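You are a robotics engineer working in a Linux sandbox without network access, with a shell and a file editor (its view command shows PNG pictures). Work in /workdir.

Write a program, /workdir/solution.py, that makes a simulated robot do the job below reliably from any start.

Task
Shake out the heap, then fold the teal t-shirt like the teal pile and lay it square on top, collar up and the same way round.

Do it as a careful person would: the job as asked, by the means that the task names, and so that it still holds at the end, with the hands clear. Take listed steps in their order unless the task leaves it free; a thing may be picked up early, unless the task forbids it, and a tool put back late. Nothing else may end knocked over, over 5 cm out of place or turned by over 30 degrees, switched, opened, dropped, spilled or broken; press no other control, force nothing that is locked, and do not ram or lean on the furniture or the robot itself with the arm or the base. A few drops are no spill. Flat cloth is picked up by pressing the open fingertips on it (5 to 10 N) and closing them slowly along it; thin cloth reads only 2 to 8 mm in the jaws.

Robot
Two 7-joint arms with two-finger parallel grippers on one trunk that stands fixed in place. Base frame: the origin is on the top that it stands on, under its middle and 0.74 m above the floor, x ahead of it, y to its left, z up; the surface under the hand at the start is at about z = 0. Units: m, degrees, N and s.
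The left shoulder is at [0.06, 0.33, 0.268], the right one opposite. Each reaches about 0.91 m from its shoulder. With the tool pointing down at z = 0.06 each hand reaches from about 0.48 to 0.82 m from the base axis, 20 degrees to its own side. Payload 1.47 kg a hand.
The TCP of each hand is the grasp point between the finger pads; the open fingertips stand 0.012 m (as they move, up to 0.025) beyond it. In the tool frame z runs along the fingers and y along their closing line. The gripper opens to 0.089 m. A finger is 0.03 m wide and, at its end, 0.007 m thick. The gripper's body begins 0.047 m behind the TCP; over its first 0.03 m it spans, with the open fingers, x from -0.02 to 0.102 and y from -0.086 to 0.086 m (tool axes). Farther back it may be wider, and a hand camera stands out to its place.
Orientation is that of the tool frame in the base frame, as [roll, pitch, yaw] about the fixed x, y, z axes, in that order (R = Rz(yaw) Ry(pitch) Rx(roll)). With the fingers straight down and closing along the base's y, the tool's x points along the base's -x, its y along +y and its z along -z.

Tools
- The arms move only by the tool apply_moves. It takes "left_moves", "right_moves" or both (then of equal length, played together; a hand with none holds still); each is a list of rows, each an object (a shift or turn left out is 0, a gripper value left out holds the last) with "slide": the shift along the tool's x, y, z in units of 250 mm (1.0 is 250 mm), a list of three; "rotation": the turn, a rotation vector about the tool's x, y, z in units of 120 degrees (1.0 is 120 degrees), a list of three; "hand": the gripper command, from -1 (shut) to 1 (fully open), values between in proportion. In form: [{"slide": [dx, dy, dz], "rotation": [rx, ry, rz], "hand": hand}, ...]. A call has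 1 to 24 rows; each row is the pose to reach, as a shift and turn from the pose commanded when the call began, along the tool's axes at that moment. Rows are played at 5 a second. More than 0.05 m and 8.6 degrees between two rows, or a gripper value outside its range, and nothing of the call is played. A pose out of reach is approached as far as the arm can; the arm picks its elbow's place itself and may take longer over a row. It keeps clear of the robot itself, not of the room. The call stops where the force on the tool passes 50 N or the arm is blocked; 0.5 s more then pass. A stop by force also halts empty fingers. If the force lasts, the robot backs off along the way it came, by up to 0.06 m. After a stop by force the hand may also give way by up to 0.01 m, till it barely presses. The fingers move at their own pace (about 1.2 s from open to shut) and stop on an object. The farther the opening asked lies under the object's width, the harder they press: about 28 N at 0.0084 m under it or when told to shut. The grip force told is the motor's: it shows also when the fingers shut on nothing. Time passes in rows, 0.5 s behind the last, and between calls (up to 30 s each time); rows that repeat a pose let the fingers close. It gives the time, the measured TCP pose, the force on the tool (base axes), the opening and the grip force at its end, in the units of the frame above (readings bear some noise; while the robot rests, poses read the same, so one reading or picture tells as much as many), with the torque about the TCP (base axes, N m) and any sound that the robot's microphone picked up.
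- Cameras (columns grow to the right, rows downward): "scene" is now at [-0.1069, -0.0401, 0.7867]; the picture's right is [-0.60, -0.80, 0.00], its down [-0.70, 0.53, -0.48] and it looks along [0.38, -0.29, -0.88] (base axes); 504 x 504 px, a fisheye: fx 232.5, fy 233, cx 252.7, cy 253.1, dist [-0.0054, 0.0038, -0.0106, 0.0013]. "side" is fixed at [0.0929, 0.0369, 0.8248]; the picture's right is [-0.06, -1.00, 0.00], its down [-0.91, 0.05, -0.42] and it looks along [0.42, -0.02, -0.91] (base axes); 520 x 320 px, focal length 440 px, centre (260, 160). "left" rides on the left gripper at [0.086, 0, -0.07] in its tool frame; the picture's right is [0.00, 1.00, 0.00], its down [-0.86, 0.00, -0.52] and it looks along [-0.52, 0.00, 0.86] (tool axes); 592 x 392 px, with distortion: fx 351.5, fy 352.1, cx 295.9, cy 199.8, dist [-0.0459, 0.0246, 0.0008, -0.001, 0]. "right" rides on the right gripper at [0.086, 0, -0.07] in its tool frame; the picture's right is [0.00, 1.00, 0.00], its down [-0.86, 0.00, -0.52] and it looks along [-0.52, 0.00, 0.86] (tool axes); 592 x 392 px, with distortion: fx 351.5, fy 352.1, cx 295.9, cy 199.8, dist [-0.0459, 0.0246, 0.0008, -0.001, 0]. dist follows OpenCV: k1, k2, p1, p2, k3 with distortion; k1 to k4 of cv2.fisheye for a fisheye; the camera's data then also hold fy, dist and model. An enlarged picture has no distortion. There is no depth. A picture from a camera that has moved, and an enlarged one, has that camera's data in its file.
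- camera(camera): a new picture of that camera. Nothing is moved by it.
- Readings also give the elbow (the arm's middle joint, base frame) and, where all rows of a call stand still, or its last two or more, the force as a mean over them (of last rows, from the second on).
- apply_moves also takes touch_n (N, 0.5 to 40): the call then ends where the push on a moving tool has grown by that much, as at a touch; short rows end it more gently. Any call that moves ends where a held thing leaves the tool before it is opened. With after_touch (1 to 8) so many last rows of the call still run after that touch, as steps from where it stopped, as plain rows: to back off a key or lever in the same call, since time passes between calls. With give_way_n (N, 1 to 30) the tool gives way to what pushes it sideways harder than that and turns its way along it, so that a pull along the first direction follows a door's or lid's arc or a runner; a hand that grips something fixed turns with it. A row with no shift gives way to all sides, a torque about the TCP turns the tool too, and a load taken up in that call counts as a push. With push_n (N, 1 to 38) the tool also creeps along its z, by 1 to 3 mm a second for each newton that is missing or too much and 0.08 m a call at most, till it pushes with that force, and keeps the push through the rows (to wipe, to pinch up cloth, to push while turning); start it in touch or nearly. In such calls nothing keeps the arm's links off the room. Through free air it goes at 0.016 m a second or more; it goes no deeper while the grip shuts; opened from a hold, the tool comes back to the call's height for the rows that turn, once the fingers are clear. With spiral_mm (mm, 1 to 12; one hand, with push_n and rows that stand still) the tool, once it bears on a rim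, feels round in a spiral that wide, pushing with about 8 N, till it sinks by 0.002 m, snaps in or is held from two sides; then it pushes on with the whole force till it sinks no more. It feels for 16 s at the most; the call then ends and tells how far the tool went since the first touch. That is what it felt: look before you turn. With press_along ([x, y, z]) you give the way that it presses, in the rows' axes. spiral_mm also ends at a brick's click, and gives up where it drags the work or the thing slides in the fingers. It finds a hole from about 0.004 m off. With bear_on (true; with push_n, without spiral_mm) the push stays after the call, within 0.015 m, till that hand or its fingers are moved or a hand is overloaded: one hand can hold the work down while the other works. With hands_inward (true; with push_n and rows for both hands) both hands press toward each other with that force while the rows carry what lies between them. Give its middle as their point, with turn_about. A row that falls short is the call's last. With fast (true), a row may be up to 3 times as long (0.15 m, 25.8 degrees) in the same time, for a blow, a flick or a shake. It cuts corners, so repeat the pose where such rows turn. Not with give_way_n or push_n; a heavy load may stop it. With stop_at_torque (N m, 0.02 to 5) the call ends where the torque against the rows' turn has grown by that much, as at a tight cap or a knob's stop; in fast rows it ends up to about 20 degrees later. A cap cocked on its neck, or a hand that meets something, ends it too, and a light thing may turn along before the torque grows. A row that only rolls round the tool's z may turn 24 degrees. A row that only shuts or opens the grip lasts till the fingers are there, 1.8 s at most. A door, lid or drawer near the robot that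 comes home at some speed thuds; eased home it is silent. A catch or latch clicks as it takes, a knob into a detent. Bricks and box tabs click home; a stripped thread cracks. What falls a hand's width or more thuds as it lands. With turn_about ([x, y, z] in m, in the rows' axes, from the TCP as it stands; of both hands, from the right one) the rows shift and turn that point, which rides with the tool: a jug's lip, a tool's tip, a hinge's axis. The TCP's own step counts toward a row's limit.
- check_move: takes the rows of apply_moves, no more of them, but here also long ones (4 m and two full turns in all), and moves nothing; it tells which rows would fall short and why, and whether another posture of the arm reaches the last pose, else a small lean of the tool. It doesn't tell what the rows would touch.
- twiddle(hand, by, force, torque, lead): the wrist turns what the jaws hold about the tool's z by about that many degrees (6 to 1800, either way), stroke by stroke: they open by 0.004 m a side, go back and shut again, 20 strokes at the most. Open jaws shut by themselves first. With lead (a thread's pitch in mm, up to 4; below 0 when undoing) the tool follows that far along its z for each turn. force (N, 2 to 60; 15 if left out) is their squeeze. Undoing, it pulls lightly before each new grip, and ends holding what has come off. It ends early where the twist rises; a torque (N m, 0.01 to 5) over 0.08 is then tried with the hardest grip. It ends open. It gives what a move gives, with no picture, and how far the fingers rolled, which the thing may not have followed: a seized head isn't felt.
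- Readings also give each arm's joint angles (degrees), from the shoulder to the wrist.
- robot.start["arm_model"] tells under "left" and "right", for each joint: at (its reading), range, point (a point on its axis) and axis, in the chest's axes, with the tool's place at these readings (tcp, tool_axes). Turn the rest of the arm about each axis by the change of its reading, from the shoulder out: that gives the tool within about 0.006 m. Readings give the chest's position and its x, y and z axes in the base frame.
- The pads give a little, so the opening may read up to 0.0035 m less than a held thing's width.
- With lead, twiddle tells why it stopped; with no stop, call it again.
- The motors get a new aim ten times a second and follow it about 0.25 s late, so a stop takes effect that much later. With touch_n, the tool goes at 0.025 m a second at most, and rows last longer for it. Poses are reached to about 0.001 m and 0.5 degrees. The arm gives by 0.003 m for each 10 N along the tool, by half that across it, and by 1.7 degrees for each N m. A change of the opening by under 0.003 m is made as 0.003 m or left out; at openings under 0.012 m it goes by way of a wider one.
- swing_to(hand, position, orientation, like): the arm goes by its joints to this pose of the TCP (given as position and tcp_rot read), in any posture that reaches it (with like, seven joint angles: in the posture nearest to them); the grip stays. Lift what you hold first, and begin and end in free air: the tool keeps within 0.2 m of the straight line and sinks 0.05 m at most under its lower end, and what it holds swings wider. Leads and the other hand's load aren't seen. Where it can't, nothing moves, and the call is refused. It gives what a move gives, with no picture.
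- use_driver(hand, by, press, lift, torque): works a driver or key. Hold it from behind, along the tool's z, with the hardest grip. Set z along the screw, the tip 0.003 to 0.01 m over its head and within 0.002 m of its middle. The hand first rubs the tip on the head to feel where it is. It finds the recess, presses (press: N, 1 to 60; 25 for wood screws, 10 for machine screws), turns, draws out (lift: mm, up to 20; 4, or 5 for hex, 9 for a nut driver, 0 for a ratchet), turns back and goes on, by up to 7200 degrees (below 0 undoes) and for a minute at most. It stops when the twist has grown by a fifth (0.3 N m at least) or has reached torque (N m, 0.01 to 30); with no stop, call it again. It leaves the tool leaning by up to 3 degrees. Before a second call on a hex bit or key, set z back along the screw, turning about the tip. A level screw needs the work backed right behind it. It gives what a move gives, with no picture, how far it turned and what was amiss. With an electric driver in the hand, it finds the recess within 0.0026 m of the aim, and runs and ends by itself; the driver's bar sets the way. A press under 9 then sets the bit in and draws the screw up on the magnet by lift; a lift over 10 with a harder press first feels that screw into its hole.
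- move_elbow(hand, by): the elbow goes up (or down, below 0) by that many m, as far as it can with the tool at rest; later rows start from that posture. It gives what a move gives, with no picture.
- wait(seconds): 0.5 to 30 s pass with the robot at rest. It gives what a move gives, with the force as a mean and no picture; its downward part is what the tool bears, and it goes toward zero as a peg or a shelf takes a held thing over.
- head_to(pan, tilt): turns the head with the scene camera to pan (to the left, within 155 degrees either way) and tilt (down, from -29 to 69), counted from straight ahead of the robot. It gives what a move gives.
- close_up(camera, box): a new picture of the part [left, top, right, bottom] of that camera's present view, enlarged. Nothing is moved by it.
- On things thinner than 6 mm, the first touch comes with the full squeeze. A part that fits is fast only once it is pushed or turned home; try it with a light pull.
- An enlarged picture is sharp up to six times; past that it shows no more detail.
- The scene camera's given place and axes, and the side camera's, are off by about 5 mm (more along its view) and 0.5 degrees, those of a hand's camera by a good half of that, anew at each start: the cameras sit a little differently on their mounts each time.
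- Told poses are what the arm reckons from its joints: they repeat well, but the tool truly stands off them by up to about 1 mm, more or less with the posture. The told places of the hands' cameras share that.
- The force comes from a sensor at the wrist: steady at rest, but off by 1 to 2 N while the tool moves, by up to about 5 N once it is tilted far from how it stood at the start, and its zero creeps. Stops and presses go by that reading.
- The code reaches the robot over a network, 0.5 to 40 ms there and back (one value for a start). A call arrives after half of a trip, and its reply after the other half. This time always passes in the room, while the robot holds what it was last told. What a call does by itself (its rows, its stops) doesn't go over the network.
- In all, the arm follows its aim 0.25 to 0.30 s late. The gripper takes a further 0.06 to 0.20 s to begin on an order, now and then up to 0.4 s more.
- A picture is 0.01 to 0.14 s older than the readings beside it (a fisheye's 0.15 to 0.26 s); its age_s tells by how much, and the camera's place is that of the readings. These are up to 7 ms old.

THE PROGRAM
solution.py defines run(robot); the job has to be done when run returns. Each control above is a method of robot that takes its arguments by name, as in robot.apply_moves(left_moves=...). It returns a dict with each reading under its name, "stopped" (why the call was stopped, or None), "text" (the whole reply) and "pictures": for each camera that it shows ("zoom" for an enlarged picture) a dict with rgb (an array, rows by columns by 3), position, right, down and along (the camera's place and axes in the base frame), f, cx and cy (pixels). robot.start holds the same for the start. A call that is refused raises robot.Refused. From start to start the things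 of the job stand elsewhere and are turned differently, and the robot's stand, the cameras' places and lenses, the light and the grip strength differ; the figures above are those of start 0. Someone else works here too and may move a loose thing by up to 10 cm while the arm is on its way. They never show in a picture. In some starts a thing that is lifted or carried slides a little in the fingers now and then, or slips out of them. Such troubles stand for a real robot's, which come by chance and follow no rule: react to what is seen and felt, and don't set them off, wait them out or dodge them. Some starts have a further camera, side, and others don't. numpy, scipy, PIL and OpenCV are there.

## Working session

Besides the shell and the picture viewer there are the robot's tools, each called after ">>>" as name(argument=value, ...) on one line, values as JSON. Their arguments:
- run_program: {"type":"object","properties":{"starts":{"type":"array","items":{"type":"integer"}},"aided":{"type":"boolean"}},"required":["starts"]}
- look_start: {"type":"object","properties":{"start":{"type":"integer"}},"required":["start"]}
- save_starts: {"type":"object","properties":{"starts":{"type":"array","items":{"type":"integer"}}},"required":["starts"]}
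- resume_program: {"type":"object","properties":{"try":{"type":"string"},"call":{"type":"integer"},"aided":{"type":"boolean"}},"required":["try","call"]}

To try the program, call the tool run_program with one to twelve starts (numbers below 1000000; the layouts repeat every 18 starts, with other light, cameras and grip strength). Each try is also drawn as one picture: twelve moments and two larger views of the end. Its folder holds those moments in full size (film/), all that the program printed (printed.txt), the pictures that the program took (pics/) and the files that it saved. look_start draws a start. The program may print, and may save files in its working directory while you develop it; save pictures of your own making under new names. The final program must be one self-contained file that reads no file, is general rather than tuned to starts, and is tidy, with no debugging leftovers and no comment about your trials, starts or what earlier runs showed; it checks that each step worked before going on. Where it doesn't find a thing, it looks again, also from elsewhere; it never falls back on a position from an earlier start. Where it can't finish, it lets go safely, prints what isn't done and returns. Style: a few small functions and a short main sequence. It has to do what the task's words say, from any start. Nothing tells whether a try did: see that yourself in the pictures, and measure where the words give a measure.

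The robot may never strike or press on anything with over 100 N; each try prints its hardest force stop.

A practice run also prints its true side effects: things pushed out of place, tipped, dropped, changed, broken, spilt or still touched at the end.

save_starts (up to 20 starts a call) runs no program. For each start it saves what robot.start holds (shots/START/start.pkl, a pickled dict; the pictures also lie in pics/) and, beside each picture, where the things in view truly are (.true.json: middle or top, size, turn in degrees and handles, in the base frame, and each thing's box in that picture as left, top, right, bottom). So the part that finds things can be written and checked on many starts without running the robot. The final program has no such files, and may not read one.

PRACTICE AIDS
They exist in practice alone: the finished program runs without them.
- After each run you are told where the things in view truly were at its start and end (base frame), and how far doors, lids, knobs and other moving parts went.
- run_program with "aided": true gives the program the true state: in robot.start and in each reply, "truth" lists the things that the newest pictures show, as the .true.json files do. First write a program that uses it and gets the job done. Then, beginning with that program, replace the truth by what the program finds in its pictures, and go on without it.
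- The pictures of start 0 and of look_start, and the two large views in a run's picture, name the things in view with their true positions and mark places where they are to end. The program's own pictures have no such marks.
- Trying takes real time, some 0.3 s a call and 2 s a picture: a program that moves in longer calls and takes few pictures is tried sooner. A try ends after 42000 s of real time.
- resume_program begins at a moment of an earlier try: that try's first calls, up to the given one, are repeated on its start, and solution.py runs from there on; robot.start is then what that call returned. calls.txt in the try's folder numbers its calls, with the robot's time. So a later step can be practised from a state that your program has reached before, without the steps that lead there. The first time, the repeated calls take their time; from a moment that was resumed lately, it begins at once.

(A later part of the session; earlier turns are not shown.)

>>> run_program(starts=[0,1,3,6,8,15], aided=true)

```text
start 0: the program ran to its end; ended at 181 s after 104 calls; force stops 0; side effects: none; picture: runs/031_start0/film.png
truly, at the start (base frame, m): teal t-shirt middle [0.441, -0.067, 0.032], its own corners (two of the hem, then the upper outer ends) [[0.445, -0.146, 0.001], [0.436, -0.074, 0.001], [0.539, -0.018, 0.001], [0.364, -0.122, 0.001]], the middle of its top edge [0.463, 0.017, 0.005], 21% lying open; folded teal t-shirt middle [0.304, 0.184, 0.031], turned -110.0 degrees; folded teal t-shirt middle [0.303, 0.191, 0.01], turned -113.0 degrees; laundry tray middle [0.619, 0.245, 0.03], turned -90.0 degrees; storm peg middle [0.42, 0.37, 0.008], turned -100.0 degrees; storm peg middle [0.36, 0.37, 0.008], turned -82.0 degrees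; peg tin middle [0.25, 0.37, 0.02], turned -90.0 degrees
truly, at the end (base frame, m): teal t-shirt middle [0.304, 0.191, 0.056], its own corners (two of the hem, then the upper outer ends) [[0.396, 0.202, 0.043], [0.364, 0.159, 0.055], [0.34, 0.143, 0.063], [0.35, 0.18, 0.047]], the middle of its top edge [0.412, 0.152, 0.041], 27% lying open; folded orange shorts middle [0.329, -0.624, 0.024], turned -89.0 degrees; storm peg middle [0.36, 0.37, 0.008], turned -82.0 degrees; folded orange shorts middle [0.31, -0.627, 0.008], turned -91.0 degrees; peg tin middle [0.25, 0.37, 0.02], turned -90.0 degrees; storm peg middle [0.42, 0.37, 0.008], turned -100.0 degrees; folded teal t-shirt middle [0.304, 0.184, 0.031], turned -110.0 degrees; folded teal t-shirt middle [0.303, 0.191, 0.01], turned -113.0 degrees; orange shorts middle [0.614, -0.599, 0.038], its own corners (two of the hem, then the upper outer ends) [[0.568, -0.589, 0.005], [0.577, -0.719, 0.005], [0.682, -0.717, 0.01], [0.707, -0.569, 0.006]], the middle of its top edge [0.634, -0.675, 0.005], 18% lying open; laundry tray middle [0.62, -0.62, 0.03], turned -90.0 degrees; laundry tray middle [0.619, 0.245, 0.03], turned -90.0 degrees
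The shirt lies folded on the pile.
END neck [0.11, 0.003, 0.041] corners [[0.11, -0.079, 0.052], [0.105, 0.088, 0.058], [-0.105, 0.082, 0.07], [-0.104, -0.078, 0.051]] own [[0.078, 0.045, 0.043], [0.063, -0.007, 0.055], [0.045, -0.03, 0.063], [0.042, 0.008, 0.047]] 0.078

start 1: the program ran to its end; ended at 173 s after 104 calls; force stops 0; side effects: none; picture: runs/031_start1/film.png
truly, at the start (base frame, m): teal t-shirt middle [0.441, 0.033, 0.032], its own corners (two of the hem, then the upper outer ends) [[0.445, -0.046, 0.001], [0.436, 0.026, 0.001], [0.539, 0.082, 0.001], [0.364, -0.022, 0.001]], the middle of its top edge [0.463, 0.117, 0.005], 21% lying open; folded teal t-shirt middle [0.319, 0.274, 0.031], turned -91.0 degrees; folded teal t-shirt middle [0.318, 0.276, 0.01], turned -93.0 degrees; storm peg middle [0.36, 0.47, 0.008], turned -82.0 degrees; storm peg middle [0.42, 0.47, 0.008], turned -100.0 degrees; peg tin middle [0.25, 0.47, 0.02], turned -90.0 degrees; laundry tray middle [0.597, 0.339, 0.03], turned -88.0 degrees
truly, at the end (base frame, m): teal t-shirt middle [0.314, 0.273, 0.056], its own corners (two of the hem, then the upper outer ends) [[0.39, 0.315, 0.05], [0.366, 0.237, 0.063], [0.358, 0.257, 0.053], [0.368, 0.304, 0.056]], the middle of its top edge [0.427, 0.266, 0.043], 28% lying open; folded orange shorts middle [0.329, -0.524, 0.024], turned -89.0 degrees; folded orange shorts middle [0.31, -0.527, 0.008], turned -91.0 degrees; storm peg middle [0.36, 0.47, 0.008], turned -82.0 degrees; peg tin middle [0.25, 0.47, 0.02], turned -90.0 degrees; folded teal t-shirt middle [0.319, 0.274, 0.031], turned -91.0 degrees; storm peg middle [0.42, 0.47, 0.008], turned -100.0 degrees; folded teal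 t-shirt middle [0.318, 0.276, 0.01], turned -93.0 degrees; orange shorts middle [0.614, -0.499, 0.038], its own corners (two of the hem, then the upper outer ends) [[0.568, -0.489, 0.005], [0.577, -0.619, 0.005], [0.682, -0.617, 0.01], [0.707, -0.469, 0.006]], the middle of its top edge [0.634, -0.575, 0.005], 18% lying open; laundry tray middle [0.597, 0.339, 0.03], turned -88.0 degrees; laundry tray middle [0.62, -0.52, 0.03], turned -90.0 degrees
The shirt lies folded on the pile.
END neck [0.106, -0.008, 0.043] corners [[-0.109, -0.082, 0.061], [0.105, -0.087, 0.048], [0.099, 0.088, 0.058], [-0.107, 0.082, 0.059]] own [[0.069, 0.041, 0.05], [0.045, -0.037, 0.063], [0.037, -0.017, 0.053], [0.047, 0.03, 0.056]] 0.081

start 3: the program ran to its end; ended at 183 s after 104 calls; force stops 0; side effects: none; picture: runs/031_start3/film.png
truly, at the start (base frame, m): teal t-shirt middle [0.459, -0.073, 0.032], its own corners (two of the hem, then the upper outer ends) [[0.455, 0.006, 0.001], [0.464, -0.066, 0.001], [0.361, -0.123, 0.001], [0.536, -0.018, 0.001]], the middle of its top edge [0.437, -0.157, 0.005], 20% lying open; folded teal t-shirt middle [0.306, 0.182, 0.031], turned -103.0 degrees; folded teal t-shirt middle [0.304, 0.184, 0.01], turned -105.0 degrees; laundry tray middle [0.61, 0.212, 0.03], turned -91.0 degrees; storm peg middle [0.42, 0.37, 0.008], turned -100.0 degrees; storm peg middle [0.36, 0.37, 0.008], turned -82.0 degrees; peg tin middle [0.25, 0.37, 0.02], turned -90.0 degrees
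truly, at the end (base frame, m): teal t-shirt middle [0.303, 0.18, 0.058], its own corners (two of the hem, then the upper outer ends) [[0.395, 0.217, 0.046], [0.35, 0.146, 0.047], [0.367, 0.167, 0.052], [0.366, 0.196, 0.055]], the middle of its top edge [0.414, 0.135, 0.04], 29% lying open; folded orange shorts middle [0.329, -0.624, 0.024], turned -89.0 degrees; storm peg middle [0.36, 0.37, 0.008], turned -82.0 degrees; folded orange shorts middle [0.309, -0.627, 0.008], turned -91.0 degrees; peg tin middle [0.25, 0.37, 0.02], turned -90.0 degrees; storm peg middle [0.42, 0.37, 0.008], turned -100.0 degrees; folded teal t-shirt middle [0.306, 0.182, 0.031], turned -103.0 degrees; folded teal t-shirt middle [0.304, 0.184, 0.01], turned -105.0 degrees; orange shorts middle [0.613, -0.6, 0.038], its own corners (two of the hem, then the upper outer ends) [[0.568, -0.589, 0.005], [0.577, -0.719, 0.005], [0.681, -0.718, 0.01], [0.707, -0.57, 0.006]], the middle of its top edge [0.634, -0.675, 0.005], 18% lying open; laundry tray middle [0.62, -0.62, 0.03], turned -90.0 degrees
The shirt lies folded on the pile.
END neck [0.112, -0.023, 0.04] corners [[0.09, -0.109, 0.035], [0.111, 0.068, 0.059], [-0.101, 0.084, 0.056], [-0.117, -0.082, 0.054]] own [[0.075, 0.052, 0.046], [0.047, -0.027, 0.047], [0.059, -0.003, 0.052], [0.052, 0.025, 0.055]] 0.084

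start 6: the program ran to its end; ended at 174 s after 104 calls; force stops 0; side effects: none; picture: runs/031_start6/film.png
truly, at the start (base frame, m): teal t-shirt middle [0.391, -0.017, 0.032], its own corners (two of the hem, then the upper outer ends) [[0.395, -0.096, 0.001], [0.386, -0.024, 0.001], [0.489, 0.032, 0.001], [0.314, -0.072, 0.001]], the middle of its top edge [0.413, 0.067, 0.005], 21% lying open; folded teal t-shirt middle [0.293, 0.237, 0.031], turned -76.0 degrees; folded teal t-shirt middle [0.292, 0.246, 0.01], turned -78.0 degrees; laundry tray middle [0.57, 0.31, 0.03], turned -90.0 degrees; storm peg middle [0.37, 0.42, 0.008], turned -100.0 degrees; storm peg middle [0.31, 0.42, 0.008], turned -82.0 degrees
truly, at the end (base frame, m): teal t-shirt middle [0.291, 0.235, 0.057], its own corners (two of the hem, then the upper outer ends) [[0.354, 0.3, 0.046], [0.369, 0.21, 0.048], [0.364, 0.24, 0.053], [0.331, 0.259, 0.053]], the middle of its top edge [0.407, 0.265, 0.038], 28% lying open; folded orange shorts middle [0.279, -0.574, 0.024], turned -89.0 degrees; storm peg middle [0.31, 0.42, 0.008], turned -82.0 degrees; storm peg middle [0.37, 0.42, 0.008], turned -100.0 degrees; folded orange shorts middle [0.259, -0.577, 0.008], turned -91.0 degrees; peg tin middle [0.2, 0.42, 0.02], turned -90.0 degrees; folded teal t-shirt middle [0.293, 0.237, 0.031], turned -76.0 degrees; folded teal t-shirt middle [0.292, 0.246, 0.01], turned -78.0 degrees; orange shorts middle [0.563, -0.55, 0.038], its own corners (two of the hem, then the upper outer ends) [[0.518, -0.539, 0.005], [0.527, -0.669, 0.005], [0.631, -0.668, 0.01], [0.657, -0.52, 0.006]], the middle of its top edge [0.584, -0.625, 0.005], 18% lying open; laundry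 tray middle [0.57, -0.57, 0.03], turned -90.0 degrees; laundry tray middle [0.57, 0.31, 0.03], turned -90.0 degrees
The shirt lies folded on the pile.
END neck [0.116, -0.004, 0.038] corners [[-0.11, -0.073, 0.053], [0.112, -0.086, 0.055], [0.111, 0.073, 0.063], [-0.101, 0.083, 0.059]] own [[0.075, 0.044, 0.046], [0.065, -0.046, 0.048], [0.068, -0.016, 0.053], [0.042, 0.011, 0.053]] 0.08

start 8: the program ran to its end; ended at 171 s after 103 calls; force stops 0; side effects: none; picture: runs/031_start8/film.png
truly, at the start (base frame, m): teal t-shirt middle [0.441, -0.067, 0.032], its own corners (two of the hem, then the upper outer ends) [[0.445, -0.146, 0.001], [0.436, -0.074, 0.001], [0.539, -0.018, 0.001], [0.364, -0.122, 0.001]], the middle of its top edge [0.463, 0.017, 0.005], 21% lying open; folded teal t-shirt middle [0.302, 0.167, 0.031], turned -69.0 degrees; folded teal t-shirt middle [0.3, 0.171, 0.01], turned -71.0 degrees; laundry tray middle [0.603, 0.247, 0.03], turned -93.0 degrees; folded orange shorts middle [0.329, -0.624, 0.024], turned -89.0 degrees; storm peg middle [0.36, 0.37, 0.008], turned -82.0 degrees; storm peg middle [0.42, 0.37, 0.008], turned -100.0 degrees; folded orange shorts middle [0.309, -0.627, 0.008], turned -91.0 degrees
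truly, at the end (base frame, m): teal t-shirt middle [0.299, 0.165, 0.056], its own corners (two of the hem, then the upper outer ends) [[0.352, 0.252, 0.045], [0.374, 0.172, 0.063], [0.351, 0.149, 0.06], [0.338, 0.186, 0.047]], the middle of its top edge [0.411, 0.207, 0.041], 28% lying open; folded orange shorts middle [0.329, -0.624, 0.024], turned -89.0 degrees; folded orange shorts middle [0.309, -0.627, 0.008], turned -91.0 degrees; storm peg middle [0.36, 0.37, 0.008], turned -82.0 degrees; peg tin middle [0.25, 0.37, 0.02], turned -90.0 degrees; storm peg middle [0.42, 0.37, 0.008], turned -100.0 degrees; folded teal t-shirt middle [0.302, 0.167, 0.031], turned -69.0 degrees; folded teal t-shirt middle [0.3, 0.171, 0.01], turned -71.0 degrees; orange shorts middle [0.613, -0.6, 0.038], its own corners (two of the hem, then the upper outer ends) [[0.568, -0.589, 0.005], [0.577, -0.719, 0.005], [0.681, -0.718, 0.01], [0.707, -0.57, 0.006]], the middle of its top edge [0.634, -0.675, 0.005], 18% lying open; laundry tray middle [0.62, -0.62, 0.03], turned -90.0 degrees; laundry tray middle [0.603, 0.247, 0.03], turned -93.0 degrees
The shirt lies folded on the pile.
END neck [0.114, -0.006, 0.041] corners [[-0.107, -0.086, 0.047], [0.111, -0.086, 0.049], [0.099, 0.089, 0.053], [-0.112, 0.07, 0.059]] own [[0.077, 0.058, 0.045], [0.067, -0.024, 0.063], [0.037, -0.037, 0.06], [0.039, 0.003, 0.047]] 0.079

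start 15: the program ran to its end; ended at 172 s after 103 calls; force stops 0; side effects: none; picture: runs/031_start15/film.png
truly, at the start (base frame, m): teal t-shirt middle [0.441, -0.067, 0.032], its own corners (two of the hem, then the upper outer ends) [[0.445, -0.146, 0.001], [0.436, -0.074, 0.001], [0.539, -0.018, 0.001], [0.364, -0.122, 0.001]], the middle of its top edge [0.463, 0.017, 0.005], 21% lying open; folded teal t-shirt middle [0.347, 0.146, 0.031], turned -87.0 degrees; folded teal t-shirt middle [0.347, 0.151, 0.01], turned -89.0 degrees; laundry tray middle [0.611, 0.251, 0.03], turned -89.0 degrees; storm peg middle [0.36, 0.37, 0.008], turned -82.0 degrees; storm peg middle [0.42, 0.37, 0.008], turned -100.0 degrees
truly, at the end (base frame, m): teal t-shirt middle [0.346, 0.145, 0.058], its own corners (two of the hem, then the upper outer ends) [[0.42, 0.197, 0.046], [0.417, 0.116, 0.05], [0.392, 0.115, 0.063], [0.409, 0.161, 0.044]], the middle of its top edge [0.461, 0.144, 0.041], 28% lying open; folded orange shorts middle [0.329, -0.624, 0.024], turned -89.0 degrees; storm peg middle [0.36, 0.37, 0.008], turned -82.0 degrees; folded orange shorts middle [0.309, -0.627, 0.008], turned -91.0 degrees; peg tin middle [0.25, 0.37, 0.02], turned -90.0 degrees; storm peg middle [0.42, 0.37, 0.008], turned -100.0 degrees; folded teal t-shirt middle [0.347, 0.146, 0.031], turned -87.0 degrees; orange shorts middle [0.613, -0.6, 0.038], its own corners (two of the hem, then the upper outer ends) [[0.568, -0.589, 0.005], [0.577, -0.719, 0.005], [0.681, -0.718, 0.01], [0.707, -0.57, 0.006]], the middle of its top edge [0.634, -0.675, 0.005], 18% lying open; folded teal t-shirt middle [0.347, 0.151, 0.01], turned -89.0 degrees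; laundry tray middle [0.62, -0.62, 0.03], turned -90.0 degrees; laundry tray middle [0.611, 0.251, 0.03], turned -89.0 degrees
The shirt lies folded on the pile.
END neck [0.112, -0.009, 0.041] corners [[-0.103, -0.084, 0.058], [0.113, -0.083, 0.055], [0.106, 0.086, 0.058], [-0.106, 0.078, 0.055]] own [[0.074, 0.047, 0.046], [0.066, -0.034, 0.05], [0.041, -0.033, 0.063], [0.061, 0.011, 0.044]] 0.084
```

```bash
cd /workdir && ls && ls dev runs | tail -100 && cat dev/build.sh
```

```text
dev
pics
runs
shots
solution.py
start0
tmp
013_start7
013_start8
013_start9
014_start0
014_start1
014_start12
014_start3
014_start6
014_start8
015_start0
015_start11
015_start16
015_start17
015_start7
015_start8
016_start8
017_start18
017_start19
017_start24
017_start27
017_start30
017_start31
018_start20
018_start21
018_start22
018_start23
018_start32
018_start35
019_start26
019_start29
019_start39
019_start40
019_start50
019_start53
020_start33
020_start34
020_start36
020_start37
020_start38
020_start49
021_start41
021_start42
021_start43
021_start45
021_start46
021_start48
025_start44
025_start54
025_start55
025_start56
025_start57
025_start65
026_start0
026_start1
026_start11
026_start2
026_start3
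026_start8
027_start1009
027_start1013
027_start731042
027_start731047
027_start90000
027_start90003
028_start0
028_start1
028_start13
028_start3
028_start5
028_start8
029_start90002
029_start90004
029_start90006
029_start90007
029_start90009
029_start90010
029_start90011
029_start90012
029_start90014
029_start90015
029_start90016
029_start90017
030_start400000
030_start400002
030_start400003
030_start400007
030_start400011
030_start400013
030_start400014
030_start400017
030_start52025
030_start90001
030_start90008
030_start90013
031_start0
031_start1
031_start15
031_start3
031_start6
031_start8
#!/bin/sh
cd /workdir
cat dev/head.py dev/move.py dev/see.py dev/steps.py > solution.py
for f in "$@"; do cat dev/$f.py >> solution.py; done
python -c "import ast;ast.parse(open('solution.py').read())" && wc -l solution.py
```

```bash
cd /workdir && cat dev/steps.py
```

```text
class Eyes:
    """Takes pictures, with the cameras' places corrected."""

    def __init__(self, arms):
        self.arms, self.robot = arms, arms.robot
        self.pan, self.head_error, self.error = None, np.zeros(3), {}
        for h in HANDS:
            pictures = [self.robot.start['pictures'][h], self.robot.camera(camera=h)['pictures'][h]]
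            self.error[h] = camera_error(arms.reply, h, pictures)

    def head(self):
        lens = self.robot.start['pictures']['scene']
        box = [round(lens[centre] + side * 0.465 * lens['f']) for side in (-1, 1) for centre in ('cx', 'cy')]
        picture = self.robot.close_up(camera='scene', box=box)['pictures']['zoom']
        return dict(picture, position=picture['position'] + self.head_error)

    def survey(self):
        """Pictures by the head, looking ahead and then to either side, for as long as more are asked for."""
        for pan in (-3, -25, 20):
            if pan != self.pan:
                self.pan, self.arms.reply = pan, self.robot.head_to(pan=pan, tilt=58)
            yield self.head()

    def hand(self, hand):
        picture = self.robot.camera(camera=hand)['pictures'][hand]
        return dict(picture, position=picture['position'] + self.error[hand] @ camera_axes(picture))

    def from_above(self, xy, height, lean):
        """A picture by the left hand's camera from that place; the more the fingers lean, the steeper it looks down."""
        p = at(xy, height) - Rot.from_euler('y', -lean, degrees=True).apply([0.086, 0, 0.07])
        self.arms.move(FAST, left=[to(p, 180, (lean, 0), OPEN), to(), to()])
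        return self.hand('left')


def nearest(picture, z, xy):
    garments = [g for g in View(picture, z).garments() if np.linalg.norm(g.middle - xy) < 0.2]
    if not garments:
        raise Trouble('the teal cloth is not where it was seen')
    return min(garments, key=lambda g: np.linalg.norm(g.middle - xy))


class Pile:
    """The folded shirts, measured from above and then followed in the head's pictures."""

    def __init__(self, eyes, xy):
        self.eyes = eyes
        head = eyes.head()
        pictures = [eyes.from_above(xy + (0.11, aside), 0.44, 8) for aside in (0.14, 0)]
        motifs = [nearest(p, 0, xy).motif for p in pictures]
        if any(m is None for m in motifs):
            raise Trouble('the print on the pile does not show')
        rays = [(m - p['position'][:2]) / p['position'][2] for m, p in zip(motifs, pictures)]
        self.height = (motifs[0] - motifs[1]) @ (rays[0] - rays[1]) / np.sum((rays[0] - rays[1]) ** 2)
        top = nearest(pictures[1], self.height, xy)
        middle, sides, angle = top.box()
        quarter = max(range(4), key=lambda k: way(angle + 90 * k) @ (middle - top.motif))
        self.middle, self.motif, self.motif_area = np.array(middle), top.motif, top.motif_area
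        self.heading = heading(way(angle + 90 * quarter))
        self.length, self.width = sides[quarter % 2], sides[1 - quarter % 2]
        error = top.motif - nearest(head, self.height, xy).motif
        if np.linalg.norm(error) > 0.035:
            raise Trouble('the pile has been moved')
        eyes.head_error[:2] += error
        self.seen = nearest(dict(head, position=head['position'] + at(error, 0)), self.height, xy)

    def follow(self, head):
        """Take over where the head's picture has the pile, if it has been moved; tells whether it has."""
        shown = [g for g in View(head, self.height).garments() if abs(g.motif_area / self.seen.motif_area - 1) < 0.15]
        now = min(shown, key=lambda g: np.linalg.norm(g.motif - self.motif), default=None)
        if now is None or not 0.008 < np.linalg.norm(now.motif - self.motif) < 0.15:
            return False
        whole = abs(now.area / self.seen.area - 1) < 0.1
        turn = (now.box()[2] - self.seen.box()[2] + 45) % 90 - 45 if whole else 0
        arm = self.middle - self.motif
        self.middle = now.motif + np.linalg.norm(arm) * way(heading(arm) + turn)
        self.motif, self.heading, self.seen = now.motif, self.heading + turn, now if whole else self.seen
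        return True

    def covers(self, picture):
        """The cells of the table that it takes up or hides in that picture."""
        foot = np.array([self.middle + a * self.length / 2 * way(self.heading) + b * self.width / 2 * way(self.heading + 90)
                         for a in (1, -1) for b in (1, -1)])
        camera = picture['position']
        top = camera[:2] + (foot - camera[:2]) * camera[2] / (camera[2] - self.height)
        cells = np.round((np.r_[foot, top] - GRID[0, 0]) / CELL).astype(np.int32)[:, ::-1]
        return grown(cv2.fillConvexPoly(np.zeros(GRID.shape[:2], np.uint8), cv2.convexHull(cells.copy()), 1) > 0, 0.014)


def free_table(view, heap):
    """How far the bare table round the heap goes: to the left and right (y) and ahead (x)."""
    shade = np.log(cv2.GaussianBlur(view.rgb, (0, 0), 1) + 8)
    edges = (np.hypot(cv2.Sobel(shade, -1, 1, 0), cv2.Sobel(shade, -1, 0, 1)).max(2) > 0.45) & ~grown(heap.mask, 0.03)
    x, y = GRID[:, 0, 0], GRID[0, :, 1]
    beside = y[edges[(x > 0.3) & (x < 0.6)].sum(0) > 5]
    left, right = min(beside[beside > heap.middle[1]], default=y[-1]), max(beside[beside < heap.middle[1]], default=y[0])
    ahead = x[(edges[:, (y > right) & (y < left)].mean(1) > 0.5) & (x > 0.55)]
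    return left, right, min(ahead, default=x[-1])


# ---------------------------------------------------------------- the job

class Job:
    """Finds the pile and a place to work, and keeps an eye on the shirt."""

    def __init__(self, arms):
        self.arms = arms
        self.step, self.repeats, self.released, self.stacked = None, 0, [], False
        arms.move(FAST, left=[to(PARK['left'], 180, grip=OPEN), to()], right=[to(PARK['right'], grip=OPEN), to()])
        self.eyes = Eyes(arms)
        for head in self.eyes.survey():
            garments = View(head).garments()[:2]
            if len(garments) == 2:
                break
        else:
            raise Trouble('the heap and the pile are not both to be seen')
        pile, heap = sorted(garments, key=lambda g: np.prod(g.box()[1]) / g.area)
        self.pile = Pile(self.eyes, pile.middle)
        left, right, ahead = np.array(free_table(heap.view, heap)) + self.eyes.head_error[[1, 1, 0]]
        self.neck = np.array([np.clip(ahead - 0.1, 0.58, 0.645), np.clip(right + 0.378, -0.1, 0.05)])
        self.left = np.clip(left, self.neck[1] + 0.12, self.neck[1] + 0.16)

    def look(self):
        """The shirt as it lies on the table, and its body if it lies open."""
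        self.arms.park()
        for head in self.eyes.survey():
            self.pile.follow(head)
            for shirt in View(head).garments(self.pile.covers(head)):
                return shirt, find_body(shirt, self.pile)
        raise Trouble('the shirt is not to be seen')


def reach(spots):
    """How far the arms must reach for these spots, and how far across each other."""
    return max(np.linalg.norm(spots[h] - SHOULDER[h][:2]) for h in HANDS) + max(0, spots['right'][1] - spots['left'][1])


def approach(job, shirt, spots, yaws, opening, radii=(0.13, 0.13), slack=0):
    """Bring the hands over two spots of the shirt; tells just where these are, seen from close by, and gives the views."""
    arms, shifts, views = job.arms, {}, {}
    for h in HANDS:
        arms.swing(h, READY[h], yaws[h])
    arms.move(FAST, **{h: [to(at(spots[h], 0.17), yaws[h], (0, 0), opening), to()] for h in HANDS})
    for h, radius in zip(HANDS, radii):
        picture = job.eyes.hand(h)
        views[h] = View(picture, share=0.57)
        views[h].seen &= ~job.pile.covers(picture)
        shifts[h], agreement = offset(views[h], shirt.view, spots[h], radius)
        if agreement < 0.55 or np.linalg.norm(shifts[h]) > 0.03 + slack:
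            raise Trouble('the shirt has been moved')
    return {h: spots[h] + shifts[h] * (np.linalg.norm(shifts[h]) > slack) for h in HANDS}, views


def pinch(arms, spots, opening, thickness=THIN):
    """Press the open fingertips on the cloth and close them; again and wider where they take too little."""
    arms.move(FAST, **{h: [to(at(spots[h], TIP + 0.045))] * 2 for h in spots})
    short = list(spots)
    for width, least in ((opening, thickness), (opening + 0.01, THIN), (opening + 0.02, THIN)):
        arms.move(**{h: [to(grip=width), to(at(spots[h], TIP + 0.015))] for h in short})
        arms.play({h: [(arms.pose[h], w) for w in [width] * 6 + [0]] for h in short}, push_n=7.5)
        for h in short:
            arms.pose[h][2] = arms.position(h)[2]
        short = [h for h in short if not (arms.holds(h) and arms.opening(h) > least)]
        if not short:
            return
    raise Trouble('the cloth did not come between the fingers')


def spots_to_shake(job, shirt, body):
    """Where the hands take the shirt to shake it: by its ends, and at further attempts by other spots than the last time."""
    if job.repeats:
        pairs = [pair for pair in shirt.pairs() if any(all(math.dist(spot, p) > 0.1 for p in job.released) for spot in pair)]
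    else:
        pairs = [shirt.ends(body.across)] if body else []
    pairs = [pair for pair in pairs if math.dist(*pair) > 0.17] or [shirt.ends()]
    return min((dict(zip(HANDS, pairs[job.repeats // 2 % len(pairs)][::order])) for order in (1, -1)), key=reach)


def shake_out(job, shirt, body):
    """Shake the shirt by its outermost ends and lay it face up, with the hem where the hands can take it."""
    arms, y = job.arms, job.neck[1] - 0.115
    if max(shirt.box()[1]) < 0.3:
        arms.swing('left', READY['left'], 180)
        shirt = nearest(job.eyes.from_above(shirt.middle - (0.02, 0), 0.48, 22), FLAT, shirt.middle)
    spots, wrists = spots_to_shake(job, shirt, body), {'left': 66, 'right': 140}
    spots, _ = approach(job, shirt, spots, {h: yaw_at(h, spots[h], wrists[h]) for h in HANDS}, 0.035, (0.05, 0.05), 0.012)
    pinch(arms, spots, 0.035)
    widest = np.clip(arms.half(), 0.84 * job.pile.length, 0.23)
    arms.move(**{h: to(at(spots[h], 0.12)) for h in HANDS})
    arms.carry(min(arms.half() + 0.02, widest - 0.03), [((0.46, y), 0.40, 90)], wrists)
    arms.carry(widest, [((0.46, y), 0.40, 90)], wrists, touch=4)
    half = arms.half()
    arms.shake()
    head = job.eyes.head()
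    reaches_table = any(g.outline[:, 0].min() < 0.465 for g in View(head).garments(job.pile.covers(head)))
    more = 0.11 if reaches_table else 0
    if motif_of(View(head, 0.31 - more).yellow & around((0.5, y), 0.15))[1] > 0.8 * job.pile.motif_area:
        arms.carry(half - 0.004, [((0.33 - 0.7 * more, y), 0.31 + more, 90), ((0.60 + 0.3 * more, y), 0.07, 90)], wrists)
    else:
        x, hem = max(0.41, 0.23 + half), job.left - 0.05
        arms.carry(half - 0.012, [((x + 0.02, hem - 0.08), 0.42 + more, 140), ((x, hem), 0.41 + more, 180)], wrists, ease=0.8)
        arms.carry(half - 0.014, [((x, hem), 0.35 + more, 180)] + [((x, hem - 0.27), z, 175) for z in (0.08 + more, 0.08)], wrists)
    arms.release(0.035)
    job.released = [arms.position(h)[:2] for h in HANDS]


def hem_corners(body):
    hem = unit(body.corner(1) - body.corner(-1))
    return {h: body.corner(SIDE[h]) + 0.015 * body.along - SIDE[h] * 0.018 * hem for h in HANDS}


def lay_flat(job, shirt, body):
    """Shake the shirt by its hem corners and draw it out on the table, neck first."""
    arms, length, spots = job.arms, 2.12 * job.pile.length, hem_corners(body)
    start = (heading(spots['left'] - spots['right']) + 90) % 360 - 90
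    turn = LIE + 90 - start

    def below_neck(distance, aside=0):
        return job.neck - distance * way(LIE) + aside * way(LIE + 90)

    yaws = {h: arms.best_yaw(h, start - 90, [(spots[h], 0)] + [(below_neck(d, SIDE[h] * 0.14), turn) for d in (0, length)]) for h in HANDS}
    spots, _ = approach(job, shirt, spots, yaws, 0.03)
    pinch(arms, spots, 0.03)
    half = arms.half()
    arms.carry(half, [((spots['left'] + spots['right']) / 2 + 0.1 * body.along, 0.25, start + 0.3 * turn),
                      (below_neck(0.22), 0.45, start + 0.7 * turn), (below_neck(0.22), 0.53, LIE + 90)])
    arms.shake()
    arms.carry(half, [(below_neck(-0.02), length + 0.025, LIE + 90, 25 * way(LIE))], speed=0.16, ease=1.1)
    arms.carry(half, [(below_neck(-0.01), length - 0.005, LIE + 90), (below_neck(length - 0.065), 0.075, LIE + 90, (0, 0)),
                      (below_neck(length - 0.02), TIP + 0.012, LIE + 90)])
    arms.release()


def untucked_sides(job, shirt, body):
    """The sides of the shirt that are still to be tucked under: 1 for the left one, -1 for the right."""
    beyond = {s: (s * (body.v - shirt.motif @ body.across)).max() - job.pile.width / 2 for s in (1, -1)}
    return [s for s in beyond if beyond[s] > 0.04 or (beyond[s] > beyond[-s] and beyond[s] + beyond[-s] > 0.032)]


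def tuck(job, shirt, body):
    """Lift one side by its fold line till it hangs, and lay it down again outward, so that it ends up underneath."""
    side, *other = untucked_sides(job, shirt, body)
    arms, out, width = job.arms, side * body.across, job.pile.width
    if other:
        line, pulls = width / 2 - 0.004, {'left': 0.065, 'right': 0.065}
        hem = (body.corner(1) + body.corner(-1)) / 2 + (width / 2 - 0.011) * out
    else:
        line, pulls = width / 2 - 0.004, {'left': 0.012, 'right': 0.004}
        hem = body.corner(-side) + (width - 0.024) * out
    near, far = body.collar(shirt)[::side]
    shoulder = (near + far) / 2 - 0.039 * body.along + line * out
    spots = {'left': shoulder, 'right': body.point(np.polyval(body.hem, hem @ body.across) + 0.022, hem @ body.across)}
    yaws = {h: arms.best_yaw(h, heading(out), [(spots[h] + v * out, 0) for v in (-0.12, 0, pulls[h])]) for h in HANDS}
    spots, views = approach(job, shirt, spots, yaws, 0.035, (0.075, 0.13))      # short of the sleeve, which may stand up
    spots['left'] = shoulder - near + body.peak(GRID[views['left'].teal & views['left'].seen], near + spots['left'] - shoulder)
    pinch(arms, spots, 0.035)
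    lifts = {'left': 0.142, 'right': 0.11}
    up = {h: [(-0.35 * z, 0.55 * z), (-0.85 * z, z)] for h, z in lifts.items()}
    down = {h: [(-0.7 * z, 0.75 * z), (-0.03, 0.025), (pulls[h], 0.012)] for h, z in lifts.items()}
    for path in (up, down):
        arms.move(0.15, **{h: [to(at(spots[h] + SIDE[h] * 0.003 * body.along + v * out, TIP + z)) for v, z in path[h]] for h in HANDS})
        arms.check_hold()
    arms.release()


def lift_strip(job, shirt, body):
    """Take the strip, with the sides under it, where it is to be folded, and lift it till both halves hang."""
    arms, pile = job.arms, job.pile
    middle = body.middle_at(shirt.motif @ body.along - (pile.length / 2 - np.linalg.norm(pile.middle - pile.motif)) - 0.014)
    across = heading(sum(body.collar(shirt)) / 2 - shirt.motif) + 90.5
    aside = way(across)
    spots = {h: middle + SIDE[h] * 0.068 * aside for h in HANDS}
    yaws = {h: arms.best_yaw(h, across - 90, [(spots[h], 0), (pile.middle, pile.heading + 90 - across)], SIDE[h] * aside) for h in HANDS}
    middle = sum(approach(job, shirt, spots, yaws, 0.05)[0].values()) / 2
    arms.together(0.054, [(middle, 0.13, across, (0, 0))], splay=4)
    pinch(arms, {h: arms.pose[h][:2].copy() for h in HANDS}, 0.05, THICK)
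    arms.carry(0.06, [(middle, TIP + z, across, (0, 0)) for z in (0.05, pile.height + pile.length + 0.055)], splay=SPLAY, speed=0.15, ease=0.8)


def stack(job):
    """Lay the hanging shirt on the pile, from the collar's edge to the fold's, and stroke the fold flat."""
    arms, pile = job.arms, job.pile
    edge, half = pile.length / 2, arms.half()

    def over_pile(along, z):
        """Where the fingertips are to be; both hands lean as the left one has to, so that they keep clear of each other."""
        p, aside = at(pile.middle + along * way(pile.heading), TIP + pile.height + z), way(pile.heading + 90)
        lean = needed_lean('left', p + at(half * aside, 0), -SPLAY * aside)
        return p[:2] - TIP * np.radians(lean), p[2], pile.heading + 90, lean

    for _ in range(3):
        arms.carry(half, [over_pile(edge + 0.04, pile.length + 0.03)], splay=SPLAY, speed=0.2, ease=0.8)
        if not pile.follow(job.eyes.head()):
            break
    arms.carry(half, [over_pile(edge + 0.035, pile.length - 0.01), over_pile(0.065 - edge, 0.05), over_pile(0.022 - edge, 0.024)],
               splay=SPLAY, speed=0.15)
    arms.release(0.04)
    job.stacked = True
    for grip in (0.04, 0):
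        arms.together(half + 0.005, [over_pile(0.046 - edge, 0.065)], splay=SPLAY, grip=grip)
    arms.together(half + 0.005, [over_pile(0.046 - edge, 0.029), over_pile(0.014 - edge, 0.022), over_pile(0.014 - edge, 0.06)],
                  splay=SPLAY, speed=0.1)
    arms.together(half + 0.03, [over_pile(-0.04, 0.16)], splay=SPLAY, speed=FAST)


def faults(job):
    """What a look from above finds amiss with the shirt on the pile."""
    pile = job.pile
    job.arms.park(['right'])
    job.arms.swing('left', READY['left'], 180)
    top = nearest(job.eyes.from_above(pile.middle + (0.11, 0), 0.46, 8), pile.height + 0.025, pile.middle)
    job.arms.park()
    extent = abs((top.outline - pile.middle) @ np.array([way(pile.heading), way(pile.heading + 90)]).T).max(0)
    beyond = (extent - (pile.length / 2, pile.width / 2)).max()
    found = []
    if beyond > 0.02:
        found.append('it sticks out by %.1f cm' % (100 * beyond))
    if top.motif is None or np.linalg.norm(top.motif - pile.motif) > 0.025:
        found.append('its print is not over that of the pile')
    return found


def needed_step(job, shirt, body):
    """The step that the shirt needs next, as it lies now."""
    spread = body is not None and body.length > 1.8 * job.pile.length
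    if body is None or (spread and shirt.motif_area < 0.5 * job.pile.motif_area):
        return shake_out
    if spread and body.fault < 0.0035 and abs(heading(body.along) - LIE) < 20:
        return tuck if untucked_sides(job, shirt, body) else lift_strip
    return lay_flat if body.width > 1.55 * job.pile.width and reach(hem_corners(body)) < 0.76 else shake_out


def next_step(job):
    """Take the step that the shirt needs, or shake it out afresh where that step gets no further."""
    shirt, body = job.look()
    step = needed_step(job, shirt, body)
    if step is job.step and job.repeats >= 3:
        step = shake_out
    job.step, job.repeats = step, job.repeats + 1 if step is job.step else 0
    step(job, shirt, body)
    if step is lift_strip:
        stack(job)


def let_go(arms):
    """Lay out on the table whatever still hangs from the hands, open them and draw them back."""
    holding = [h for h in HANDS if arms.holds(h) and arms.pose[h][2] > 0.2]
    try:
        for h in set(HANDS) - set(holding):
            arms.move(0.25, **{h: [to(grip=0.04), to(arms.pose[h][:3] + 0.12 * (SHOULDER[h] - arms.pose[h][:3]) + [0, 0, 0.03])]})
            arms.park([h])
        if holding:
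            middle = np.mean([arms.pose[h][:3] for h in holding], 0)
            arms.move(0.25, **{h: [to(arms.pose[h][:3] - middle + p, tilt=(0, 0)) for p in ((0.3, -0.15, middle[2]), (0.6, -0.15, 0.08))] for h in holding})
    except (Trouble, arms.robot.Refused) as trouble:
        print('While letting go:', trouble)
    arms.reply = arms.robot.apply_moves(left_moves=[{'hand': 0}], right_moves=[{'hand': 0}])


def run(robot):
    arms, job = Arms(robot), None
    for _ in range(20):
        try:
            job = job or Job(arms)
            if not job.stacked:
                next_step(job)
            if job.stacked:
                found = faults(job)
                print('Not done: the shirt is on the pile, but ' + ' and '.join(found) if found else 'The shirt lies folded on the pile.')
                return
        except (Trouble, robot.Refused) as trouble:
            print('Trying again:', trouble)
            let_go(arms)
    stacked = job and job.stacked
    print('Not done: how the shirt lies on the pile could not be checked.' if stacked else 'Not done: the shirt is not folded and stacked.')
```

```bash
cd /workdir && cat dev/head.py dev/move.py
```

```text
"""Shake out the teal t-shirt, fold it like the teal pile and lay it on top of that pile.

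The heap is taken by its outermost ends, shaken and laid down, which frees the hem. By the hem the shirt is
shaken again and laid flat, face up. Both sides are tucked under, and the strip is lifted by its middle,
so that it hangs folded in two, and laid on the pile. Every step starts from a fresh look at the shirt.
"""
import math

import cv2
import numpy as np
from scipy.spatial.transform import Rotation as Rot

HANDS = ('left', 'right')
SIDE = {'left': 1, 'right': -1}
SHOULDER = {'left': np.array([0.06, 0.33, 0.268]), 'right': np.array([0.06, -0.33, 0.268])}
PARK = {'left': np.array([0.33, 0.42, 0.30]), 'right': np.array([0.33, -0.54, 0.30])}       # out of the head's sight
READY = {'left': np.array([0.36, 0.17, 0.27]), 'right': np.array([0.40, -0.40, 0.27])}      # free air to turn the wrists in
FAST = 0.62          # m a second, for empty hands
OPEN = 0.089         # widest opening of the jaws
TIP = 0.024          # fingertips beyond the TCP while the jaws are less than half open
THIN, THICK = 0.001, 0.0052       # least opening of jaws that hold any cloth, and of those that hold a tucked side as well
SPLAY = 6            # degrees by which hands that work close together lean apart, to keep the wrists clear
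LIE = 30             # heading at which the flat shirt has its neck in reach of the left hand, its hem of the right


class Trouble(Exception):
    """A step did not come out as it should."""


def unit(v):
    v = np.asarray(v, float)
    return v / max(np.linalg.norm(v), 1e-9)


def heading(v):
    return np.degrees(np.arctan2(v[1], v[0]))


def way(angle):
    return np.array([np.cos(np.radians(angle)), np.sin(np.radians(angle))])


def at(xy, z):
    return np.array([xy[0], xy[1], z], float)


# ---------------------------------------------------------------- moving

def needed_lean(hand, p, tilt):
    """By how much more the fingers must lean from or toward the shoulder (degrees, as a level vector) for easy reach."""
    d = p - SHOULDER[hand]
    extra = np.outer(np.arange(1, 340) // 2 * 0.5 * (-1) ** np.arange(339), unit(d[:2]))
    lean = np.radians(tilt + extra)
    angle = np.linalg.norm(lean, axis=1)
    fingers = np.c_[lean * np.sinc(angle / np.pi)[:, None], -np.cos(angle)]
    flange = d - 0.247 * fingers
    along = (flange * fingers).sum(1)
    aside = flange - along[:, None] * fingers
    wrist = flange - 0.076 * aside / np.linalg.norm(aside, axis=1)[:, None]
    span = np.linalg.norm(wrist, axis=1)
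    fault = np.maximum(abs(span - 0.4) - 0.235, 0) + np.maximum(0.12 - wrist[:, :2] @ unit(d[:2]), 0)
    return extra[np.argmin(fault)]


def tool_rotation(hand, pose):
    """pose: x, y, z, yaw, tilt x, tilt y. At yaw 0 the fingers close along y and the camera is on the robot's side."""
    lean = pose[4:6] + needed_lean(hand, pose[:3], pose[4:6])
    return Rot.from_rotvec([lean[1], -lean[0], 0], degrees=True) * Rot.from_euler('yz', [180, pose[3]], degrees=True)


def yaw_at(hand, xy, wrist):
    """The yaw that the hand has at xy with its last joint at the angle wrist."""
    return wrist + heading(xy[:2] - SHOULDER[hand][:2]) + 180 * SIDE[hand]


def to(p=None, yaw=None, tilt=None, grip=None):
    """A waypoint; what is left out stays as it is."""
    return p, yaw, tilt, grip


class Arms:
    """Moves both hands along waypoints given in the base frame."""

    def __init__(self, robot):
        self.robot = robot
        self.reply = robot.start
        self.pose = {h: np.r_[self.position(h), (self.reply[h + '_tcp_rot'][2] + 360) % 360 - 180, 0, 0] for h in HANDS}

    def position(self, hand):
        return np.array(self.reply[hand + '_position'], float)

    def rotation(self, hand):
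        return Rot.from_euler('xyz', self.reply[hand + '_tcp_rot'], degrees=True)

    def opening(self, hand):
        return self.reply[hand + '_gripper_width']

    def holds(self, hand):
        return THIN < self.opening(hand) < 0.02

    def rows(self, hand, steps):
        p0, back = self.position(hand), self.rotation(hand).inv()
        rows = []
        for pose, grip in steps:
            row = {'slide': (back.apply(pose[:3] - p0) / 0.25).tolist(),
                   'rotation': ((back * tool_rotation(hand, pose)).as_rotvec(degrees=True) / 120).tolist()}
            if grip is not None:
                row['hand'] = float(np.clip(2 * grip / OPEN - 1, -1, 1))
            rows.append(row)
        return rows

    def play(self, steps, **options):
        """steps: for each hand a list of (pose, grip), one a row."""
        while steps:
            count = min(24, len(next(iter(steps.values()))))
            for h, todo in steps.items():
                back = self.rotation(h).inv()
                far = [k for k, (pose, _) in enumerate(todo[:count]) if (back * tool_rotation(h, pose)).magnitude() > 2.0]
                count = max(1, min([count] + far))
            self.reply = self.robot.apply_moves(**{h + '_moves': self.rows(h, s[:count]) for h, s in steps.items()}, **options)
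            for h in steps:
                self.pose[h] = steps[h][count - 1][0].copy()
            short = [line for line in self.reply['text'].splitlines() if 'out of reach' in line]
            miss = max(np.linalg.norm(self.position(h) - self.pose[h][:3]) for h in steps)
            if self.reply['stopped'] or (short and miss > 0.01):
                for h in steps:
                    self.settle(h)
                if 'touch_n' in options:
                    return
                raise Trouble(self.reply['stopped'] or short[0])
            steps = {h: s[count:] for h, s in steps.items() if s[count:]}

    def settle(self, hand):
        """Take the measured pose as the planned one."""
        rot, pose = self.rotation(hand), self.pose[hand]
        fingers = rot.apply([0, 0, 1])
        lean = unit(fingers[:2]) * np.degrees(np.arccos(np.clip(-fingers[2], -1, 1)))
        upright = Rot.from_rotvec([-lean[1], lean[0], 0], degrees=True) * rot
        yaw = heading(upright.apply([-1, 0, 0]))
        p = self.position(hand)
        self.pose[hand] = np.r_[p, pose[3] + (yaw - pose[3] + 180) % 360 - 180, lean]

    def swing(self, hand, p, yaw):
        """Go by the joints to the plain posture, elbow up, with the hand at p and turned as near to yaw as the wrist allows."""
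        side, reach = SIDE[hand], heading(p - SHOULDER[hand])
        wrist = np.clip(yaw - yaw_at(hand, p, 0), -165, 165)
        pose = np.r_[p, yaw_at(hand, p, wrist), 0, 0]
        self.reply = self.robot.swing_to(hand=hand, position=p.tolist(), like=[-side * reach, -25, 0, 140, 0, 65, float(side * wrist)],
                                         orientation=tool_rotation(hand, pose).as_euler('xyz', degrees=True).tolist())
        self.pose[hand] = pose

    def move(self, speed=0.22, ease=0, touch=None, **ways):
        """From waypoint to waypoint, the hands together, at about that many m a second.

        With ease (seconds) the hands gather and lose speed gradually and pass through the waypoints.
        With touch they stop short where they meet with that many N."""
        ways = {h: w if isinstance(w, list) else [w] for h, w in ways.items()}
        options = {'touch_n': touch} if touch else {'fast': True} if speed > 0.24 else {}
        turn = np.clip(speed * 34, 7.2, 22)
        poses = {h: [self.pose[h]] for h in ways}
        grips = {h: [None] for h in ways}
        for h in ways:
            for p, yaw, tilt, grip in ways[h]:
                last = poses[h][-1]
                goal = np.r_[last[:3] if p is None else p, last[3] if yaw is None else yaw, last[4:] if tilt is None else tilt]
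                poses[h] += list(np.linspace(last, goal, 13)[1:])
                grips[h] += [grip] * 12
        cost = 1e-6
        for h in ways:
            poses[h] = np.array(poses[h])
            rots = Rot.concatenate([tool_rotation(h, q) for q in poses[h]])
            cost = np.maximum(cost, np.degrees((rots[:-1].inv() * rots[1:]).magnitude()) / turn)
            cost = np.maximum(cost, np.linalg.norm(np.diff(poses[h][:, :3], axis=0), axis=1) * 5 / speed)
        total = np.r_[0, np.cumsum(cost)]
        if ease:
            pace = np.cumsum(np.convolve(np.ones(int(np.ceil(total[-1]))), np.ones(int(ease * 5))))
            marks = pace / pace[-1] * total[-1]
        else:
            marks = np.concatenate([np.linspace(a, b, max(1, int(np.ceil(b - a - 1e-3))) + 1)[1:]
                                    for a, b in zip(total[:-1:12], total[12::12])])
        places = np.interp(marks, total, np.arange(len(total)))
        self.play({h: [(np.array([np.interp(k, np.arange(len(total)), column) for column in poses[h].T]), grips[h][int(np.ceil(k - 1e-6))])
                       for k in places] for h in ways}, **options)

    def park(self, hands=HANDS):
        self.move(FAST, **{h: [to(at(self.pose[h], max(0.16, self.pose[h][2]))), to(PARK[h], tilt=(0, 0))] for h in hands})

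    def best_yaw(self, hand, closing, stations, camera=None):
        """A yaw whose jaws close along the heading closing and that suits the wrist at all stations (place, turn)."""
        def cost(yaw):
            wrist = max(abs(yaw + turn - yaw_at(hand, xy, 0)) for xy, turn in stations)
            wrong_side = camera is not None and way(yaw + 180) @ camera < 0
            return 0.3 * abs(yaw - self.pose[hand][3]) + wrist + 20 * max(wrist - 155, 0) + 5000 * wrong_side
        return min((closing - 90 + 180 * k for k in range(-4, 5)), key=cost)

    def together(self, half, path, wrists=None, splay=0, grip=None, **pace):
        """Move the hands as a pair along path: (middle, height, heading from right hand to left[, tilt]).

        They stay half from the middle and turn with the heading, or else keep the given wrist angles."""
        start = (heading(self.pose['left'] - self.pose['right']) + 90) % 360 - 90
        ways = {h: [] for h in HANDS}
        for middle, z, across, *tilt in path:
            for h in HANDS:
                p = at(middle + SIDE[h] * half * way(across), z)
                yaw = yaw_at(h, p, wrists[h]) if wrists else self.pose[h][3] + across - start
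                ways[h].append(to(p, yaw, tilt[0] - SIDE[h] * splay * way(across) if tilt else None, grip))
        self.move(**pace, **ways)

    def carry(self, *route, **options):
        self.together(*route, **options)
        self.check_hold()

    def half(self):
        return np.linalg.norm(self.pose['left'][:2] - self.pose['right'][:2]) / 2

    def shake(self):
        jerks = [(0.05, -0.08), (-0.03, 0)] * 2 + [(0, 0)]
        self.play({h: [(self.pose[h] + [x, 0, z, 0, 0, 0], None) for x, z in jerks] for h in HANDS}, fast=True)
        self.check_hold()

    def check_hold(self):
        if not all(self.holds(h) for h in HANDS):
            raise Trouble('the shirt has slipped out of a hand')

    def release(self, opening=0.03):
        self.move(**{h: [to(grip=opening), to(self.pose[h][:3] + [0, 0, 0.04])] for h in HANDS})
```

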